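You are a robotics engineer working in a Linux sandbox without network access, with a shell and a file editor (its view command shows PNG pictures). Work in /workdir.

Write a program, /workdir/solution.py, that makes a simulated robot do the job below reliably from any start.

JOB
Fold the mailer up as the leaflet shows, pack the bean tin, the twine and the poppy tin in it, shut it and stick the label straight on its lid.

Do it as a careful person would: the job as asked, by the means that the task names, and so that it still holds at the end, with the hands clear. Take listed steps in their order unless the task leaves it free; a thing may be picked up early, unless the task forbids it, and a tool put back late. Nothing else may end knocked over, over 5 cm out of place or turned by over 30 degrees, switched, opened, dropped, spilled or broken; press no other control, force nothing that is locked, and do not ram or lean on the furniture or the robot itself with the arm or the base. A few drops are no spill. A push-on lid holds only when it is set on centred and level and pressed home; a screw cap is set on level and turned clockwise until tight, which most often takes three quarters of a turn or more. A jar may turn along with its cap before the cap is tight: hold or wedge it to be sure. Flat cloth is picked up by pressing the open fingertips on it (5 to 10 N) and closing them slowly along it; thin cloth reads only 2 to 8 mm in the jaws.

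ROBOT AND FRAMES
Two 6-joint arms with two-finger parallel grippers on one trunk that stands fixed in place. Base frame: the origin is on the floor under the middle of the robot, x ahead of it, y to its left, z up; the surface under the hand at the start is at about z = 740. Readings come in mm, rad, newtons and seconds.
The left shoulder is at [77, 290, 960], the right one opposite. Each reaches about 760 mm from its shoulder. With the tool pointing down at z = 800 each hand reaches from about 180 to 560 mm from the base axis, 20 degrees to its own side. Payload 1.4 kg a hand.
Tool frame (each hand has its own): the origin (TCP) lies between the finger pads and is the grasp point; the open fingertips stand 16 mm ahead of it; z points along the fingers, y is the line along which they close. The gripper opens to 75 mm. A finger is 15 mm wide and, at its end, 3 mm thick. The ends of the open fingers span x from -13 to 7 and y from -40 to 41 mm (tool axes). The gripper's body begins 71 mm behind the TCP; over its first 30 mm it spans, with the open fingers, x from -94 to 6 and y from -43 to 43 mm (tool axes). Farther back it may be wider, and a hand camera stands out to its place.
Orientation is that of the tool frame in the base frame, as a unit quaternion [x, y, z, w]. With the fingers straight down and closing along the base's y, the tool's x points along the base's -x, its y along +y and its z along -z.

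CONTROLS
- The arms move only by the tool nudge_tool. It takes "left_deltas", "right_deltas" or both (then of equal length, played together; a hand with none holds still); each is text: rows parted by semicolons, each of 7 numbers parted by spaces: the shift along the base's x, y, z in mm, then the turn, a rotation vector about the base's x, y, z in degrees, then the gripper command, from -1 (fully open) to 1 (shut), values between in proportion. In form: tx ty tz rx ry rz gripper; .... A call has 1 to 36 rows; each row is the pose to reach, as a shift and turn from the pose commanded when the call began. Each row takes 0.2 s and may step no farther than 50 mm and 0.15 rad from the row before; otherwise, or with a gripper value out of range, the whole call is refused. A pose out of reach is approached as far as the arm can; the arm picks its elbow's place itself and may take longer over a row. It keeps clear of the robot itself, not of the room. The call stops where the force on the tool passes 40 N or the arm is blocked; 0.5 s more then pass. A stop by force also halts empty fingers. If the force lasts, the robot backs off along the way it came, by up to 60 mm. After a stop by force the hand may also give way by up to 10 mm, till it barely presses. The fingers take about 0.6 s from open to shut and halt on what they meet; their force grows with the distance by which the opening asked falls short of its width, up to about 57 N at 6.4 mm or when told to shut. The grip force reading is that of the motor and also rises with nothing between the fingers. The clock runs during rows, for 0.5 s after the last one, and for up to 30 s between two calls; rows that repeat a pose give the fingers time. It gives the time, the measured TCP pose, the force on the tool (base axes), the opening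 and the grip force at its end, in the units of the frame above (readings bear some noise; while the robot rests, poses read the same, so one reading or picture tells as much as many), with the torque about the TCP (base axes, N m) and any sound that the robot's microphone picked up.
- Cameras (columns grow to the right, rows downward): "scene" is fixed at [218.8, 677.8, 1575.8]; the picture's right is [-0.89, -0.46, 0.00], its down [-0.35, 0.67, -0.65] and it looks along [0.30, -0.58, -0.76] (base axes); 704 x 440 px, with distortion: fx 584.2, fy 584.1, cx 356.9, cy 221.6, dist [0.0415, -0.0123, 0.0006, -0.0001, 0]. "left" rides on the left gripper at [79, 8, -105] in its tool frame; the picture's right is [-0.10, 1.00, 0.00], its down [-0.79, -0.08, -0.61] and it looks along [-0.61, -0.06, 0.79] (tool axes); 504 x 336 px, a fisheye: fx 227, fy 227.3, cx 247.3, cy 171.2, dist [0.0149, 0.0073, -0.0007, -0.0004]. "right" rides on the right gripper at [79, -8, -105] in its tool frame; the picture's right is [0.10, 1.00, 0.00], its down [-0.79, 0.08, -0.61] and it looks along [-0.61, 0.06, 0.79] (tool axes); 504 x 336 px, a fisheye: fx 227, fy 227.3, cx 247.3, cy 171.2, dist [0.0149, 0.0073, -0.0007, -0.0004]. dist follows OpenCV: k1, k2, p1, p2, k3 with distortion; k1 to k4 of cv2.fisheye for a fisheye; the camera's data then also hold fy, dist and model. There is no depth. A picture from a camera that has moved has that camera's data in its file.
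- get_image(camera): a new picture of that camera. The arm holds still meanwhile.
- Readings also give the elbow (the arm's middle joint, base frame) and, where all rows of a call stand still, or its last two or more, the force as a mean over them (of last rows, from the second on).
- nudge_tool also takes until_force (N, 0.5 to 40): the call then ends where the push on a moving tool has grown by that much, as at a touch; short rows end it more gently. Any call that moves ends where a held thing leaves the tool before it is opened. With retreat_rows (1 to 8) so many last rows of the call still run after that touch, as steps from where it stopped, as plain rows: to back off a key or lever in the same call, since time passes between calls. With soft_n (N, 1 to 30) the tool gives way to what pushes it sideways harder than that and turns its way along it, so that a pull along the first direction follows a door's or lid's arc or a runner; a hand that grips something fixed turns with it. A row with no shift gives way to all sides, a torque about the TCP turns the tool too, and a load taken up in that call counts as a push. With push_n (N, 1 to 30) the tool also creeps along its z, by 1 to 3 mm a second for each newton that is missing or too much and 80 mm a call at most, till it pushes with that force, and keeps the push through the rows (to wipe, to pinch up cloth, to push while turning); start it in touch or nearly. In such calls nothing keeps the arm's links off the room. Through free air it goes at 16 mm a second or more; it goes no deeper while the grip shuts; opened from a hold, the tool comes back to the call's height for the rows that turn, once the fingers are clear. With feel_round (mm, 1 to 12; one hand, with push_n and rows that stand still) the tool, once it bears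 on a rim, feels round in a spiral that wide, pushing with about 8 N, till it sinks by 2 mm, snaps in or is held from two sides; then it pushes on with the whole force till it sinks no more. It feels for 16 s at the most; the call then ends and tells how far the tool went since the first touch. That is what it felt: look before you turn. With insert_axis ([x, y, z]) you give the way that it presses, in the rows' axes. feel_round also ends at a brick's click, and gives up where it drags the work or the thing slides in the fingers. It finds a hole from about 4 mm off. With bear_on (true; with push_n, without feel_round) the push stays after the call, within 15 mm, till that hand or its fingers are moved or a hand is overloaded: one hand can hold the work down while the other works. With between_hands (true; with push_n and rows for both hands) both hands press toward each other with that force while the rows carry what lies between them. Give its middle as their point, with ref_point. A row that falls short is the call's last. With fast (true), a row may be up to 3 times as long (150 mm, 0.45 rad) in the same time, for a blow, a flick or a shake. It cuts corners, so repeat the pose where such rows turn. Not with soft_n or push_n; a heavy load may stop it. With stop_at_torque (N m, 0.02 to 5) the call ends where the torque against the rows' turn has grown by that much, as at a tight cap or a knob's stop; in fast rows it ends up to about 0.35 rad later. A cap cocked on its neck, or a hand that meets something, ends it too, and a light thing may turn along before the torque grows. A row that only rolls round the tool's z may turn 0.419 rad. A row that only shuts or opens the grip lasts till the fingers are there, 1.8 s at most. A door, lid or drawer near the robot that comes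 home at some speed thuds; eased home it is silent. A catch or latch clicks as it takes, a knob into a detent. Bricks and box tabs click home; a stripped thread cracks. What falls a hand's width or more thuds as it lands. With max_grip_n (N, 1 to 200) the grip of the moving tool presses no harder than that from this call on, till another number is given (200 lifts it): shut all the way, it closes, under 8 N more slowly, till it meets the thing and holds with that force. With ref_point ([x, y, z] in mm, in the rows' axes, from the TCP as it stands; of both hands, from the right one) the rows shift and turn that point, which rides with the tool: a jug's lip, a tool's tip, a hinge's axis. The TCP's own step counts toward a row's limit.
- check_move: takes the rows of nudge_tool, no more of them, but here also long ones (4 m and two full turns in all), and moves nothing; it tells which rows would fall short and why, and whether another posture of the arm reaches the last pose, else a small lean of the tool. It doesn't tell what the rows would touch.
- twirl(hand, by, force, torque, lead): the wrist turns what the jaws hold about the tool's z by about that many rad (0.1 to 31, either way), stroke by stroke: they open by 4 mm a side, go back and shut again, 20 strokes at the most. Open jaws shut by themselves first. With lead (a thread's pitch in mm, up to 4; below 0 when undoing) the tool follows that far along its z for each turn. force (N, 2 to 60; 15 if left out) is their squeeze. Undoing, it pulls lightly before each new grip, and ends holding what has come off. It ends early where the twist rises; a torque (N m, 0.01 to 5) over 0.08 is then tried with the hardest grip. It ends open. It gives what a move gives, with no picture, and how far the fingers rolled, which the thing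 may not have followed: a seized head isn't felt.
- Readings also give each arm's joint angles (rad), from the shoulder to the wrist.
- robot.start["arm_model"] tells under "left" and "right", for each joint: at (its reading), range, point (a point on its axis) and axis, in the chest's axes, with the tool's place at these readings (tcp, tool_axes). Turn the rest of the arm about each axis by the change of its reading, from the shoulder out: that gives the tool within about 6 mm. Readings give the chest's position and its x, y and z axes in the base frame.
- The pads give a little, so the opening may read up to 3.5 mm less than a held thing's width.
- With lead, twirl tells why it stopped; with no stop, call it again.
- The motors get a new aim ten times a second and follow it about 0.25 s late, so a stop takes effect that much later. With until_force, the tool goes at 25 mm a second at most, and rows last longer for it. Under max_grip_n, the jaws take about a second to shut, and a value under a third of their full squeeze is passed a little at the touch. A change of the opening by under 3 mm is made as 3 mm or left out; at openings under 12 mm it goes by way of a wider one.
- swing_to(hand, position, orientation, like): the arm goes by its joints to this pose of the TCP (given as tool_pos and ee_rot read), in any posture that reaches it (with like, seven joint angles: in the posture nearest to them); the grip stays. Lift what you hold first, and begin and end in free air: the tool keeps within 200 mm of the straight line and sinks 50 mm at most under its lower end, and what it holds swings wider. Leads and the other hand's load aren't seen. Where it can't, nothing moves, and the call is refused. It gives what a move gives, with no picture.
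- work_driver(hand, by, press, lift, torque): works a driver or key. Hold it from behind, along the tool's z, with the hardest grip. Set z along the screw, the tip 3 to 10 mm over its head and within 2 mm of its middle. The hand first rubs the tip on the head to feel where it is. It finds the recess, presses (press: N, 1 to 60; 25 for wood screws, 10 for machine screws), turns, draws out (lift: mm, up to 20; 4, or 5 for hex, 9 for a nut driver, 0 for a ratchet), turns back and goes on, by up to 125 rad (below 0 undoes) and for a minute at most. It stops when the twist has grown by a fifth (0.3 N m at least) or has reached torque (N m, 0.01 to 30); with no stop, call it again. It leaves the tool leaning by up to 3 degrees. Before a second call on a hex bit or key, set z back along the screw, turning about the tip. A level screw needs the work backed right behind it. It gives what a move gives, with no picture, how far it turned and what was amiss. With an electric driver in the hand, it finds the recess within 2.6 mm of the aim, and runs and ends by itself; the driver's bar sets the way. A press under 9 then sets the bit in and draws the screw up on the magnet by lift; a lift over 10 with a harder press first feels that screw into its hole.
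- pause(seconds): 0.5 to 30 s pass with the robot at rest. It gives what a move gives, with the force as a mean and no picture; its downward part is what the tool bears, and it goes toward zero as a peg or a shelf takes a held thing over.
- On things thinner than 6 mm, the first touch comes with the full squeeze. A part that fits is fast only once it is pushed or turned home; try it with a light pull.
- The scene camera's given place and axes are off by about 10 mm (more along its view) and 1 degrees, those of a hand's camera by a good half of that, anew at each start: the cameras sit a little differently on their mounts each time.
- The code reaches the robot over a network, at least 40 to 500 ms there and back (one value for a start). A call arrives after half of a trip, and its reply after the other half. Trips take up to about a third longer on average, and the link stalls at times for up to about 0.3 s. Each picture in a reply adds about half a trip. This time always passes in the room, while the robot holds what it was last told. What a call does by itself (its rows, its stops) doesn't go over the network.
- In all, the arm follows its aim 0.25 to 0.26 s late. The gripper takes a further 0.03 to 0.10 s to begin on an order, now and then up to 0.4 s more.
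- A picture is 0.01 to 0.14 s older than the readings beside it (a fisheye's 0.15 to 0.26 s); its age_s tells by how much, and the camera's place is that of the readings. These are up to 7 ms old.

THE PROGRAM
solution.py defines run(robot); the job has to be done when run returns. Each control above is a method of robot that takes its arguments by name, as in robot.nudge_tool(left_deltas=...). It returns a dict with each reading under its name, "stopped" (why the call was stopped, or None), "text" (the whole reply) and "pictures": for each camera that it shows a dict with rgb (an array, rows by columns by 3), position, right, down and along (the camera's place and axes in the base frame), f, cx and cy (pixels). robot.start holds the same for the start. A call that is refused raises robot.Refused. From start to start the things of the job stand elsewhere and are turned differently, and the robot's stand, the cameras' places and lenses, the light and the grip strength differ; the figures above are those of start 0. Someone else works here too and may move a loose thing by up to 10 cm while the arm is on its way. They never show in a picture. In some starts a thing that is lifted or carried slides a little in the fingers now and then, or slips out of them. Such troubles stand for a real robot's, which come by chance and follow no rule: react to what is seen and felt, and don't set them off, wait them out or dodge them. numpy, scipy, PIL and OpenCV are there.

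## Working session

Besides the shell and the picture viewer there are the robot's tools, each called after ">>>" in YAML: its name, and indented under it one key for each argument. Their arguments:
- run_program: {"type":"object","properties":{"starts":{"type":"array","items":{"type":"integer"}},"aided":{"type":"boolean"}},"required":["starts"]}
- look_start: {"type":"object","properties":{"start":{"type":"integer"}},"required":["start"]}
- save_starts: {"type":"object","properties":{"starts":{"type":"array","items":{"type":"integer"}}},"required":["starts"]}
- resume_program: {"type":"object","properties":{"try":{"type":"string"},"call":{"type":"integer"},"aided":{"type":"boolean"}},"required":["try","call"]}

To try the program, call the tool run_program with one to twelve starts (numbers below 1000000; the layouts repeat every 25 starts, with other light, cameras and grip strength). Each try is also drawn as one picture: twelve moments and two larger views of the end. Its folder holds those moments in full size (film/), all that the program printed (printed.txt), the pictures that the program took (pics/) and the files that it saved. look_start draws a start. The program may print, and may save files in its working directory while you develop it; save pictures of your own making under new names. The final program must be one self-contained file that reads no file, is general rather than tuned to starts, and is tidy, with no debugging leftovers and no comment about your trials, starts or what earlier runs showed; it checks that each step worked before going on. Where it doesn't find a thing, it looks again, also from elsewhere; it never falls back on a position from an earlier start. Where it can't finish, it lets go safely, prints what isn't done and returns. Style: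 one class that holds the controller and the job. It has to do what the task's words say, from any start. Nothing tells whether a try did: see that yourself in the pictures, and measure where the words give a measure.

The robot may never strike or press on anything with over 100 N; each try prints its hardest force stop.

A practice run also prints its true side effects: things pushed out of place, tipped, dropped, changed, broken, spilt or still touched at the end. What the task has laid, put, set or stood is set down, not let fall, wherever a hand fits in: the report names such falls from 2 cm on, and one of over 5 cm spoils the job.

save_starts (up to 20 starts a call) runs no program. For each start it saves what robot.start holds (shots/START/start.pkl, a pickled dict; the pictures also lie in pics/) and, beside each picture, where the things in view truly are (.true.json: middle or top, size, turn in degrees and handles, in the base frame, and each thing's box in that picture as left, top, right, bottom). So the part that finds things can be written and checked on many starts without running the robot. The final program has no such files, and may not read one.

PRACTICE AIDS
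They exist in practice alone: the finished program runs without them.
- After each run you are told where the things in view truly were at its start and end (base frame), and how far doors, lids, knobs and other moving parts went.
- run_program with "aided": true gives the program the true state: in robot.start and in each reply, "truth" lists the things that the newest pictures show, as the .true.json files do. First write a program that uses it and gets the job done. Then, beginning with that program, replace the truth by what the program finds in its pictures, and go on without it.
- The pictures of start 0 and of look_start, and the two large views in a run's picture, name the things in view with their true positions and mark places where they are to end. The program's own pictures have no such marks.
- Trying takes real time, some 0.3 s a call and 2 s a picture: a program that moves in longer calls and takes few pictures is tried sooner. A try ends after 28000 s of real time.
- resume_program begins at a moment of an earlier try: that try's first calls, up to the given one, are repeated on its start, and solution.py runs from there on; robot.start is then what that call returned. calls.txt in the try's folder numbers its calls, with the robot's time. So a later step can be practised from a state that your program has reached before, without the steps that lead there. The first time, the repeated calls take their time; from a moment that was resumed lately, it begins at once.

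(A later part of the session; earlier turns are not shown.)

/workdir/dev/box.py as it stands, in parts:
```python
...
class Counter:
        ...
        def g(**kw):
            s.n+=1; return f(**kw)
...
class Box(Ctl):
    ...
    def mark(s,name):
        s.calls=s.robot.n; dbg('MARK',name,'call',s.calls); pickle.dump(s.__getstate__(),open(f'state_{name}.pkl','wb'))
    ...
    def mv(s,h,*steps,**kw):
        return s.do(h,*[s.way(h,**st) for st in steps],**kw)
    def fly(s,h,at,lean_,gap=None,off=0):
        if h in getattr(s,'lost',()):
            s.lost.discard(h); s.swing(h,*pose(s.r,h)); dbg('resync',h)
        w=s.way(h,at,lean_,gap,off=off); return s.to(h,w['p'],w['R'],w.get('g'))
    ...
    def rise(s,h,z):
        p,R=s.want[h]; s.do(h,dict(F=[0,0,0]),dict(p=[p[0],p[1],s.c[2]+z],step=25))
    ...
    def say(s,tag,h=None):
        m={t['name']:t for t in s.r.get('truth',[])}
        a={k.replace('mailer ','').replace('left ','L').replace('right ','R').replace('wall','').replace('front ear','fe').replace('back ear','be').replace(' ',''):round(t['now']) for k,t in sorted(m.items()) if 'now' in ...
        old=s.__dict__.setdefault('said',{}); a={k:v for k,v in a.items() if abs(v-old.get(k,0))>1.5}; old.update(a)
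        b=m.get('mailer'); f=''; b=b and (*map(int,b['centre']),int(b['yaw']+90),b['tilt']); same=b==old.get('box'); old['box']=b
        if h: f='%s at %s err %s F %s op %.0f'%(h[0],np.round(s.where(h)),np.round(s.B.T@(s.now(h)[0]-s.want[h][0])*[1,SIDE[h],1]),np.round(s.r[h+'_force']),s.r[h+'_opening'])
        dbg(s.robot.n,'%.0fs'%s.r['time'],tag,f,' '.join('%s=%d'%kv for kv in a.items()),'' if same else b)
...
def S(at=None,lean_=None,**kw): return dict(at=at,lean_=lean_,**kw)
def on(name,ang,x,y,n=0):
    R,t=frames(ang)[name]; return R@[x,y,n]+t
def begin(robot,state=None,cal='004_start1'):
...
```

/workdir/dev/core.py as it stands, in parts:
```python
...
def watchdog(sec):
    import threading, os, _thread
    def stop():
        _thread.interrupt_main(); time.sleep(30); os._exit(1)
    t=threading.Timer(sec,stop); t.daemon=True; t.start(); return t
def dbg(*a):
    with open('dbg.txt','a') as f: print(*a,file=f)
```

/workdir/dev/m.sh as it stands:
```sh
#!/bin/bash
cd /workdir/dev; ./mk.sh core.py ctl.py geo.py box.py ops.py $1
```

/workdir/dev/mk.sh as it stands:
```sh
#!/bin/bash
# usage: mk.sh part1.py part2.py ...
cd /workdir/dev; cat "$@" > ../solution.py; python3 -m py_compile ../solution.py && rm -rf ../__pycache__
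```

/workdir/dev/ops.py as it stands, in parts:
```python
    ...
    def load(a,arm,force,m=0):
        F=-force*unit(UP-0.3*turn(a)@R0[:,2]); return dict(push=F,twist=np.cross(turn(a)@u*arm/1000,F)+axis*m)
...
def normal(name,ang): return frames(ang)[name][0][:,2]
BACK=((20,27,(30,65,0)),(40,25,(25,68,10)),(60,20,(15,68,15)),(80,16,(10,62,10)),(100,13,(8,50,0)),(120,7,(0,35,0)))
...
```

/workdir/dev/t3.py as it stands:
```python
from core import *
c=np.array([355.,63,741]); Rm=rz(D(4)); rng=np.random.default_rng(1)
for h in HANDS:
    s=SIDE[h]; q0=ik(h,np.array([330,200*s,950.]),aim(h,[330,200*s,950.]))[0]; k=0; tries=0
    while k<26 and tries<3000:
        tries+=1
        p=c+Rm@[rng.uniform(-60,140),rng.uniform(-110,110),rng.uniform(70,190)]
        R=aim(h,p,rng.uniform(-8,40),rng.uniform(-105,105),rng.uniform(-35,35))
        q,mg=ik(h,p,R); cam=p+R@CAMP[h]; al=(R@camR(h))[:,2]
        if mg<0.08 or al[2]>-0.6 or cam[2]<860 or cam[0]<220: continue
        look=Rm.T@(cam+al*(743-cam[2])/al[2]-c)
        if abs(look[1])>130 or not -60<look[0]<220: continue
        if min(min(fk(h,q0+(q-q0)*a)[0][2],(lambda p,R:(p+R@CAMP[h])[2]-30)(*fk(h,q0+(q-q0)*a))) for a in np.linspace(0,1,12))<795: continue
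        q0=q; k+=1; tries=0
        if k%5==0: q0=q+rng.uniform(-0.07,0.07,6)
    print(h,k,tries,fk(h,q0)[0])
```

```bash
cd /workdir; ls runs/004_start1/pics | head -80 | tr '\n' ' '; python - <<'E'
import numpy as np
m=np.load('/workdir/dev/mosaic.npy'); print(m.shape,m.dtype)
E
cat dev/t4.py | head -40; cat dev/flat.py
```

```text
000_left.json 000_left.png 000_right.json 000_right.png 000_scene.json 000_scene.png 003_scene.json 003_scene.png 007_left.json 007_left.png 009_left.json 009_left.png 012_left.json 012_left.png 014_left.json 014_left.png 017_left.json 017_left.png 019_left.json 019_left.png 022_left.json 022_left.png 024_left.json 024_left.png 027_left.json 027_left.png 029_left.json 029_left.png 032_left.json 032_left.png 034_left.json 034_left.png 037_left.json 037_left.png 039_left.json 039_left.png 042_left.json 042_left.png 045_left.json 045_left.png 048_left.json 048_left.png 050_left.json 050_left.png 053_left.json 053_left.png 055_left.json 055_left.png 058_left.json 058_left.png 061_left.json 061_left.png 063_left.json 063_left.png 066_left.json 066_left.png 068_left.json 068_left.png 071_left.json 071_left.png 074_left.json 074_left.png 076_left.json 076_left.png 079_left.json 079_left.png 081_left.json 081_left.png 084_left.json 084_left.png 087_left.json 087_left.png 090_left.json 090_left.png 092_left.json 092_left.png 122_right.json 122_right.png 125_right.json 125_right.png (1590, 1455, 3) uint8
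from core import *
np.set_printoptions(precision=1,suppress=True,linewidth=200)
M=pickle.load(open('../runs/004_start1/moves.pkl','rb'))
for h in HANDS:
    m=[x for x in M if x[0]==h]
    E=np.array([(x[2]-x[1])*1000 for x in m]); dq=np.array([np.zeros(6)]+[b[1]-a[1] for a,b in zip(m,m[1:])])
    for j in range(6):
        up=dq[:32,j]>0.06; dn=dq[:32,j]<-0.06
        print(h,j,'up %.1f+-%.1f  down %.1f+-%.1f'%(E[:32][up,j].mean(),E[:32][up,j].std(),E[:32][dn,j].mean(),E[:32][dn,j].std()))
    if h=='left':
        for x,e in list(zip(m,E))[36:57]: print((x[2]-m[35][1])*1000,e,x[3])
HALF=[(-123.8,0),(-126.8,7.3),(-134.3,10.6),(-134.3,95),(-133,96),(-131,128),(-118,153),(-67.5,153.3),(-65,150),(-65,100),(-62,100),(-62,172),(-58.7,173),(-58.5,178.5),(-56,249),(56,249),(58.5,178.5),(58.7,173),(62,172),(62,100),(65,100),(65,150),(67.5,153.3),(118,153),(131,128),(133,96),(137,88),(143,110),(160,132.5),(187,150.6),(223,150.6),(245,88),(254,87),(256,83),(305,82.3),(315.5,78),(319.7,68),(319.7,0)]
def outline_samples(half,step=4.):
    poly=np.array(list(half)+[(x,-y) for x,y in half[-2:0:-1]],float)
    P=[];N=[]
    for a,b in zip(poly,np.roll(poly,-1,0)):
        L=np.linalg.norm(b-a); n=int(L//step)
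        if n<2: continue
        t=(b-a)/L
        for k in range(n):
            P.append(a+(b-a)*(k+.5)/n); N.append([-t[1],t[0]])
    P=np.array(P);N=np.array(N)
    keep=~((np.abs(np.abs(P[:,0])-63)<3)&(np.abs(P[:,1])<156))
    return poly,np.c_[P,0*P[:,0]][keep],np.c_[N,0*N[:,0]][keep]
def logratio(rgb):
    f=cv2.GaussianBlur(rgb.astype(np.float32),(0,0),0.7)+6
    return np.log(f[...,1]/f[...,0]),f
def sample(img,uv):
    return cv2.remap(img,uv[...,0].astype(np.float32),uv[...,1].astype(np.float32),cv2.INTER_LINEAR,borderMode=cv2.BORDER_CONSTANT,borderValue=0)
def edge_search(pic,R,t,P,N,reach,feat):
    lr,gr=feat
    u=project(pic,P,R,t); T=np.cross(N,[0,0,1.]); tg=project(pic,P+T*.5,R,t)-u; n=np.c_[-tg[:,1],tg[:,0]]; n/=np.linalg.norm(n,axis=1)[:,None]+1e-9
    n*=np.sign(((project(pic,P+N*.5,R,t)-u)*n).sum(1))[:,None]
    s=np.arange(-reach-3,reach+3.01,.5); uv=u[:,None]+s[None,:,None]*n[:,None]
    a=sample(lr,uv); g=sample(gr,uv)
    k=6; inn=a[:,:-2*k]; out=a[:,2*k:]; d=(g[:,k-2:-k-2]-g[:,k+2:g.shape[1]-k+2])
    ok=(inn>0.2)&(out<-0.06)
    d=np.where(ok,d,0); d2=d*(1-0.3*np.abs(s[k:-k])/reach); j=d2.argmax(1); i=np.arange(len(j))
    good=(d[i,j]>0)&(j>0)&(j<d.shape[1]-1); j=np.clip(j,1,d.shape[1]-2)
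    dd=(g[:,k-2:-k-2]-g[:,k+2:g.shape[1]-k+2])
    l,c,r=dd[i,j-1],dd[i,j],dd[i,j+1]; off=np.clip(0.5*(l-r)/(l-2*c+r-1e-9),-1,1)
    q=u+(s[k:-k][j]+off*.5)[:,None]*n
    return q,n,good
def feats(pic):
    lr,f=logratio(pic['rgb']); return lr,f[...,1]-f[...,0]
def fit_flat(pic,R,t,P,N,reaches=(25,25,15,15,8,8,4,4,3,3),prior=(30,0.1)):
    feat=feats(pic); R0,t0=R,t; x=np.zeros(6)
    f=lambda x:project(pic,P,rv(x[3:])@R0,t0+x[:3])
    for reach in reaches:
        q,n,good=edge_search(pic,rv(x[3:])@R0,t0+x[:3],P,N,reach,feat)
        for _ in range(3):
            u=f(x); e=((q-u)*n).sum(1); h=np.array([.1]*3+[1e-4]*3)
            J=np.column_stack([((f(x+np.eye(6)[k]*h[k])-u)*n).sum(1)/h[k] for k in range(6)])
            w=good/(1+(e/(reach/4))**2); W=np.diag([1/prior[0]**2]*3+[1/prior[1]**2]*3)*(reach/3)**2*4
            H=J.T@(J*w[:,None])+W; x+=np.linalg.solve(H,J.T@(w*e)-W@x)
    inl=good&(np.abs(e)<1.5)
    return rv(x[3:])@R0,t0+x[:3],dict(n=int(inl.sum()),rms=float(np.sqrt((e[inl]**2).mean())) if inl.any() else 9,H=H,q=q,nn=n,inl=inl,good=good,e=e)
```

```bash
cd /workdir; grep -l mosaic dev/*.py; grep -n mosaic -B12 dev/t3.py | head -40; python - <<'E'
import numpy as np,cv2
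m=np.load('/workdir/dev/mosaic.npy'); g=(255*(m/255.)**0.7).astype(np.uint8)
cv2.imwrite('/workdir/pics/a.png',cv2.resize(g[...,::-1],None,fx=.7,fy=.7,interpolation=cv2.INTER_AREA))
E
```

```text
dev/t2.py
```

View /workdir/pics/a.png

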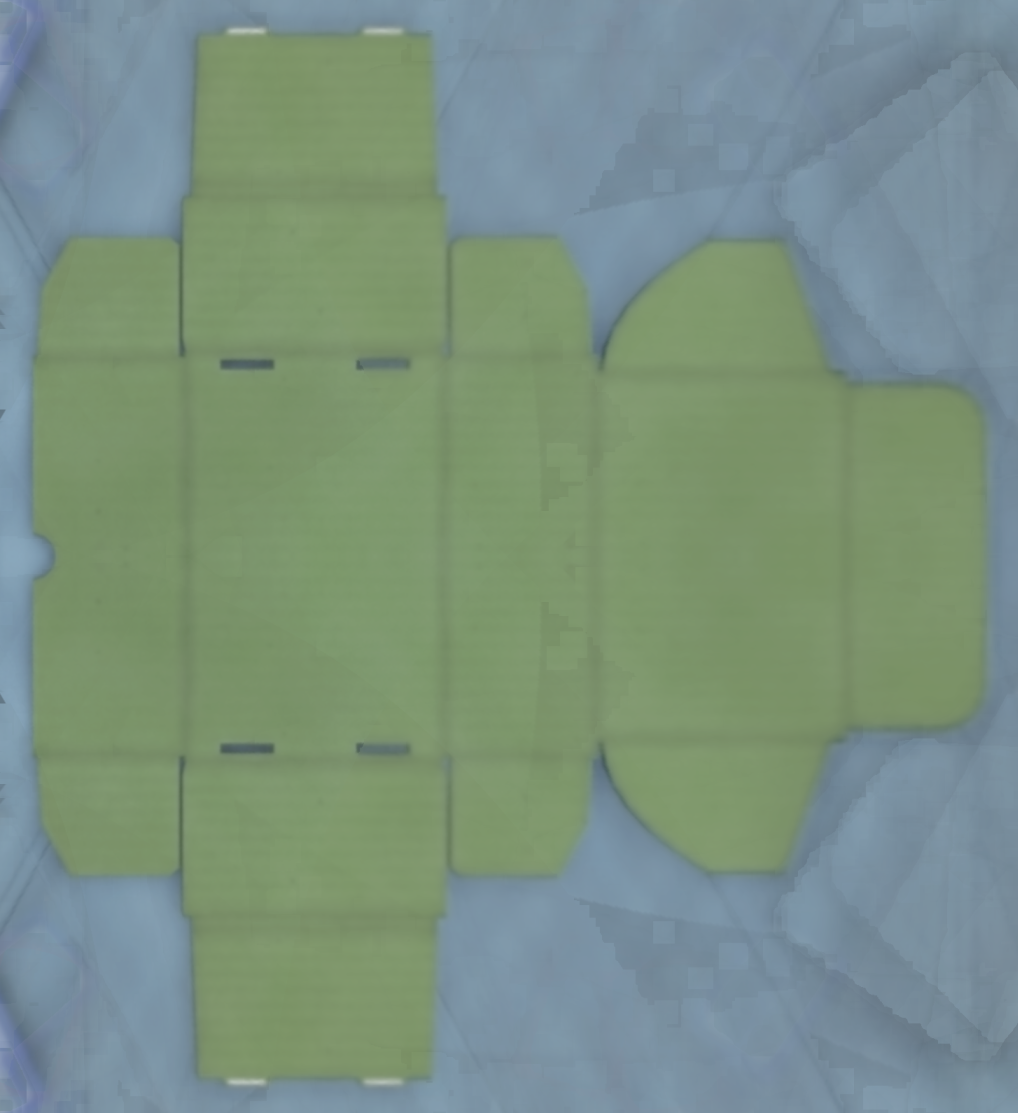

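```bash
cd /workdir; cat > dev/e11.py <<'E'
def run(robot):
    watchdog(1200)
    d=begin(robot,'041/rollr'); h='left'; o='right'
    d.fly(o,(-30,96,110),(20,5,-85),20); d.mv(o,S((-30,96,84),step=5),S((-30,96,76),step=3),S(n=2)); d.say('touch',o)
    d.rise(h,140); d.fly(h,(-30,200,220),(15,30,0),0)
    at=lambda b,off,v,f=1,y=62:S(on('back',dict(back=b),276,y,-off),v,push=normal('back',dict(back=b))*f,step=25)
    d.fly(h,(30,230,220),(15,45,0)); d.mv(h,at(60,25,(20,55,10),0,150),at(60,25,(20,66,10),0),at(*BACK[3]),at(*BACK[4]),S(n=3)); d.say('back pushed',h)
    for f in(5,10,20):
        d.mv(o,S(push=(0,0,-f),n=3),S(n=3)); d.say('press %d'%f,o)
    dbg(d.r['text'])
    d.mv(o,S(push=(0,0,0),n=3),S((-30,96,120))); d.say('out',o)
    d.mv(h,at(*BACK[3],0),at(65,20,(15,65,15),0),S(on('back',dict(back=65),300,150,-20),(15,50,10),step=25)); d.say('back',h)
E
dev/m.sh e11.py
```

```text
(no output)
```

>>> resume_program:
  try: "041_start1"
  call: 173
  aided: true

```text
start 1: the program ran to its end; ended at 471 s after 11 calls; force stops 0; side effects: none; picture: runs/043_start1/film.png
truly, at the start (base frame, mm): mailer middle [372.0, -52.0, 741.0], turned -90.0 degrees; bean tin middle [578.0, -306.0, 748.0], turned -135.0 degrees; mailer inside top [376.0, -52.0, 743.0], turned -90.0 degrees; twine middle [727.0, -370.0, 749.0], turned 165.0 degrees; poppy tin middle [491.0, -406.0, 748.0], turned 135.0 degrees; label middle [456.0, 309.0, 815.0], turned -59.0 degrees; mailer left front ear middle [276.0, 71.0, 741.0], turned to -0.0 degrees (shut 90.0, open 0.0); mailer front wall middle [275.0, -52.0, 741.0], turned to 0.0 degrees (shut 90.0, open 0.0); mailer left outer wall middle [373.0, 83.0, 741.0], turned to 0.0 degrees (shut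 90.0, open 0.0); mailer left wall top middle [373.0, 123.0, 741.0], turned to 0.0 degrees (shut 90.0, open 0.0); mailer left inner wall middle [373.0, 162.0, 741.0], turned to 0.0 degrees (shut 90.0, open 0.0); mailer left back ear middle [469.0, 70.0, 741.0], turned to 0.0 degrees (shut 90.0, open 0.0); mailer right front ear middle [275.0, -175.0, 741.0], turned to -0.0 degrees (shut 90.0, open 0.0); mailer back wall middle [470.0, -53.0, 741.0], turned to -0.0 degrees (shut 90.0, open 0.0); mailer right outer wall middle [372.0, -187.0, 741.0], turned to 0.0 degrees (shut 90.0, open 0.0); mailer right wall top middle [372.0, -227.0, 741.0], turned to 0.0 degrees (shut 90.0, open 0.0)
truly, at the end (base frame, mm): mailer middle [373.0, -33.0, 741.0], turned -74.0 degrees; bean tin middle [578.0, -306.0, 748.0], turned -135.0 degrees; mailer inside top [377.0, -32.0, 743.0], turned -74.0 degrees; twine middle [727.0, -370.0, 749.0], turned 165.0 degrees; label middle [456.0, 309.0, 815.0], turned -59.0 degrees; mailer right wall top middle [400.0, -124.0, 816.0], turned to 69.4 degrees (shut 90.0, open 0.0); mailer right lid wing middle [461.0, -127.0, 875.0], turned to -1.0 degrees (shut 90.0, open 0.0); mailer right inner wall middle [399.0, -120.0, 781.0], turned to 108.9 degrees (shut 90.0, open 0.0); mailer right outer wall middle [401.0, -127.0, 778.0], turned to 89.9 degrees (shut 90.0, open 0.0); mailer right back ear middle [432.0, -115.0, 776.0], turned to 89.6 degrees (shut 90.0, open 0.0); mailer lid middle [429.0, -17.0, 874.0], turned to 1.3 degrees (shut 90.0, open 0.0); mailer front wall middle [314.0, -50.0, 778.0], turned to 89.2 degrees (shut 90.0, open 0.0); mailer tuck flap middle [424.0, -18.0, 967.0], turned to 1.4 degrees (shut 90.0, open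 0.0); mailer back wall middle [432.0, -16.0, 778.0], turned to 91.0 degrees (shut 90.0, open 0.0); mailer left lid wing middle [397.0, 93.0, 874.0], turned to 0.0 degrees (shut 90.0, open 0.0); mailer left front ear middle [314.0, 48.0, 777.0], turned to 90.8 degrees (shut 90.0, open 0.0)
truly, parts that move: mailer left front ear turns from 90 (shut) to 0 (open) degrees: -0 at the start, -0 to 90.8 on the way, 90.8 at the end; mailer front wall turns from 90 (shut) to 0 (open) degrees: 0 at the start, 0 to 89.2 on the way, 89.2 at the end; mailer left outer wall turns from 90 (shut) to 0 (open) degrees: 0 at the start, 0 to 0 on the way, 0 at the end; mailer left wall top turns from 90 (shut) to 0 (open) degrees: 0 at the start, 0 to 0 on the way, 0 at the end; mailer left inner wall turns from 90 (shut) to 0 (open) degrees: 0 at the start, 0 to 0 on the way, 0 at the end; mailer left back ear turns from 90 (shut) to 0 (open) degrees: 0 at the start, 0 to 82.8 on the way, 82.8 at the end; mailer right front ear turns from 90 (shut) to 0 (open) degrees: -0 at the start, -0 to 89.6 on the way, 89.6 at the end; mailer back wall turns from 90 (shut) to 0 (open) degrees: -0 at the start, -0 to 91 on the way, 91 at the end
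```

```bash
cd /workdir; cat $(ls -d runs/* | tail -1)/dbg.txt | cut -c1-200
```

```text
175 447s touch r at [-35.  94.  79.] err [-5. -2.  3.] F [-2.  0. 10.] op 20  
179 459s back pushed l at [ 31.  62. 213.] err [-6. -0. -0.] F [ 8. -2.  2.] op 0 back=91 Rinner=109 (374, -33, 741, 16, 0)
180 461s press 5 r at [-31.  91.  79.] err [-1. -5.  3.] F [-2.  1. 15.] op 19  
181 463s press 10 r at [-32.  91.  78.] err [-2. -5.  2.] F [-1. -0. 20.] op 19  
182 466s press 20 r at [-36.  94.  73.] err [-6. -2. -3.] F [-0.  1. 26.] op 19  
time: 465.5
left_tool_pos: [415.1, 24.3, 974.5]
left_ee_rot: [-0.015, 0.896, -0.435, 0.084]
left_force: [7.7, -1.1, -0.2]
left_moment: [-0.09, 0.03, 0.01]
left_opening: 0.0
left_grip_force: 40.3
left_joint angles: [0.365, 0.353, 0.0, 1.723, 0.45, 0.838, 0.641]
left_elbow: [164.0, 260.1, 1208.0]
right_tool_pos: [357.0, -141.3, 829.6]
right_ee_rot: [0.701, -0.694, 0.083, -0.139]
right_force: [-0.2, 0.6, 26.2]
right_moment: [0.08, 0.1, -0.01]
right_opening: 18.8
right_grip_force: 0.0
right_joint angles: [0.66, 0.258, 0.0, 2.21, 0.372, 1.698, -0.941]
right_elbow: [129.0, -246.3, 1215.0]
right joints allow a turn about the tool's z of: [3.142, -1.047]
chest position: [-0.2, 0.1, 960.0]
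chest axes: [[1.0, 0.0, 0.0004], [0.0, 1.0, -0.0001], [-0.0004, 0.0001, 1.0]]
183 468s out r at [-26.  93. 125.] err [ 4. -3.  5.] F [-0.  1. -4.] op 20  (373, -33, 741, 16, 0)
184 471s back l at [187. 154. 213.] err [7. 4. 5.] F [-13.   0.  -2.] op 0  
```

```bash
cd /workdir; cat > dev/e11.py <<'E'
def run(robot):
    watchdog(1200)
    d=begin(robot,'040/171'); h='right'; x=-12
    for f in(25,12,7,4): d.mv(h,S(n=4),max_grip_n=f); d.say('ease %d gf %.0f'%(f,d.r['right_grip_force']),h)
    d.mv(h,S(push=(0,0,0),n=3),S(gap=40,n=4),max_grip_n=200); d.say('opened',h)
    d.mv(h,S((x-10,95.5,120),step=20)); d.say('out',h)
    d.fly(h,(-10,96,110),(12,5,-85),40); d.mv(h,S((-10,96,84),step=5),S((-10,96,76),step=3),S(n=2)); d.say('touch',h)
    for f in(5,10,15,22):
        d.mv(h,S(push=(0,0,-f),n=3),S(n=3)); d.say('press %d'%f,h)
    d.mv(h,S(push=(0,0,0),n=3),S((-10,96,120))); d.say('out',h); d.mark('rollr')
E
dev/m.sh e11.py
```

```text
(no output)
```

>>> resume_program:
  try: "040_start1"
  call: 171
  aided: true

```text
start 1: the program ran to its end; ended at 464 s after 13 calls; force stops 0; side effects: seed box is still touched; picture: runs/044_start1/film.png
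truly, at the start (base frame, mm): mailer middle [372.0, -52.0, 741.0], turned -90.0 degrees; bean tin middle [578.0, -306.0, 748.0], turned -135.0 degrees; mailer inside top [376.0, -52.0, 743.0], turned -90.0 degrees; twine middle [727.0, -370.0, 749.0], turned 165.0 degrees; poppy tin middle [491.0, -406.0, 748.0], turned 135.0 degrees; label middle [456.0, 309.0, 815.0], turned -59.0 degrees; mailer left front ear middle [276.0, 71.0, 741.0], turned to -0.0 degrees (shut 90.0, open 0.0); mailer front wall middle [275.0, -52.0, 741.0], turned to 0.0 degrees (shut 90.0, open 0.0); mailer left outer wall middle [373.0, 83.0, 741.0], turned to 0.0 degrees (shut 90.0, open 0.0); mailer left wall top middle [373.0, 123.0, 741.0], turned to 0.0 degrees (shut 90.0, open 0.0); mailer left inner wall middle [373.0, 162.0, 741.0], turned to 0.0 degrees (shut 90.0, open 0.0); mailer left back ear middle [469.0, 70.0, 741.0], turned to 0.0 degrees (shut 90.0, open 0.0); mailer right front ear middle [275.0, -175.0, 741.0], turned to -0.0 degrees (shut 90.0, open 0.0); mailer back wall middle [470.0, -53.0, 741.0], turned to -0.0 degrees (shut 90.0, open 0.0); mailer right outer wall middle [372.0, -187.0, 741.0], turned to 0.0 degrees (shut 90.0, open 0.0); mailer right wall top middle [372.0, -227.0, 741.0], turned to 0.0 degrees (shut 90.0, open 0.0)
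truly, at the end (base frame, mm): mailer middle [395.0, -46.0, 741.0], turned -89.0 degrees; bean tin middle [578.0, -306.0, 748.0], turned -135.0 degrees; mailer inside top [399.0, -46.0, 743.0], turned -89.0 degrees; twine middle [727.0, -370.0, 749.0], turned 165.0 degrees; label middle [456.0, 309.0, 815.0], turned -59.0 degrees; mailer front wall middle [333.0, -47.0, 778.0], turned to 89.1 degrees (shut 90.0, open 0.0); mailer left front ear middle [359.0, 48.0, 777.0], turned to 90.8 degrees (shut 90.0, open 0.0); mailer right wall top middle [396.0, -141.0, 815.0], turned to 84.1 degrees (shut 90.0, open 0.0); mailer right lid wing middle [462.0, -159.0, 874.0], turned to -1.4 degrees (shut 90.0, open 0.0); mailer left back ear middle [429.0, 53.0, 778.0], turned to 82.8 degrees (shut 90.0, open 0.0); mailer right inner wall middle [396.0, -137.0, 779.0], turned to 95.3 degrees (shut 90.0, open 0.0); mailer left outer wall middle [393.0, 89.0, 742.0], turned to 0.0 degrees (shut 90.0, open 0.0); mailer right outer wall middle [396.0, -144.0, 778.0], turned to 89.6 degrees (shut 90.0, open 0.0); mailer back wall middle [458.0, -45.0, 778.0], turned to 88.0 degrees (shut 90.0, open 0.0); mailer lid middle [460.0, -45.0, 874.0], turned to 1.1 degrees (shut 90.0, open 0.0); mailer left wall top middle [392.0, 129.0, 742.0], turned to -0.2 degrees (shut 90.0, open 0.0)
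truly, parts that move: mailer left front ear turns from 90 (shut) to 0 (open) degrees: -0 at the start, -0 to 90.8 on the way, 90.8 at the end; mailer front wall turns from 90 (shut) to 0 (open) degrees: 0 at the start, 0 to 89.2 on the way, 89.1 at the end; mailer left outer wall turns from 90 (shut) to 0 (open) degrees: 0 at the start, 0 to 0 on the way, 0 at the end; mailer left wall top turns from 90 (shut) to 0 (open) degrees: 0 at the start, -0.2 to 0 on the way, -0.2 at the end; mailer left inner wall turns from 90 (shut) to 0 (open) degrees: 0 at the start, 0 to 0 on the way, 0 at the end; mailer left back ear turns from 90 (shut) to 0 (open) degrees: 0 at the start, 0 to 82.8 on the way, 82.8 at the end; mailer right front ear turns from 90 (shut) to 0 (open) degrees: -0 at the start, -0 to 89.6 on the way, 89.5 at the end; mailer back wall turns from 90 (shut) to 0 (open) degrees: -0 at the start, -0 to 88 on the way, 88 at the end
```

```bash
cd /workdir; cat $(ls -d runs/* | tail -1)/dbg.txt | cut -c1-200
```

```text
172 436s ease 25 gf 27 r at [-17.  96.  20.] err [-5.  1. -8.] F [ 1. -0. 20.] op 9 Rinner=105 Router=90 Rtop=75 
   >> 173 ['heard: click, click']
173 437s ease 12 gf 13 r at [-17.  96.  14.] err [ -5.   1. -14.] F [ 2.  0. 17.] op 9 back=87 Rinner=100 Rtop=80 
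174 439s ease 7 gf 6 r at [-21.  96.   4.] err [ -9.   1. -24.] F [4. 1. 9.] op 9  
175 441s ease 4 gf 6 r at [-22.  96.   3.] err [-10.   1. -25.] F [4. 1. 9.] op 9  
176 443s opened r at [-26. 102.   4.] err [-14.   7. -24.] F [ 2. -1. -5.] op 40  
177 446s out r at [-14.  93. 125.] err [ 8. -2.  5.] F [ 1. -1. -4.] op 40  
179 452s touch r at [-15.  95.  79.] err [-5. -1.  3.] F [-1. -0.  9.] op 40  
180 455s press 5 r at [-16.  94.  78.] err [-6. -2.  2.] F [-2. -1. 12.] op 40  
181 457s press 10 r at [-16.  93.  77.] err [-6. -3.  1.] F [-1. -1. 18.] op 40 Rinner=96 Rtop=84 
182 459s press 15 r at [-17.  94.  77.] err [-7. -2.  1.] F [-1. -2. 24.] op 40  
183 461s press 22 r at [-21.  96.  71.] err [-11.  -0.  -5.] F [-1.  0. 28.] op 40  
184 464s out r at [ -8.  95. 122.] err [ 2. -1.  2.] F [-1.  1. -5.] op 40  
MARK rollr call 184
```

```bash
cd /workdir; ls dev; ls runs | tail -5
```

```text
box.py
cal_004_start1_left.pkl
cal_004_start1_right.pkl
chk.py
core.py
ctl.py
d1.py
dry.py
e10.py
e11.py
e2.py
e3.py
e4.py
e5.py
e6.py
e7.py
e8.py
e9.py
fit_004_start1.pkl
fits.pkl
flat.py
geo.py
kin.py
m.sh
mk.sh
mosaic.npy
ops.py
p1.py
plan.py
sheet.py
t1.py
t10.py
t11.py
t2.py
t3.py
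t4.py
t5.py
t6.py
t7.py
t8.py
t9.py
040_start1
041_start1
042_start1
043_start1
044_start1
```

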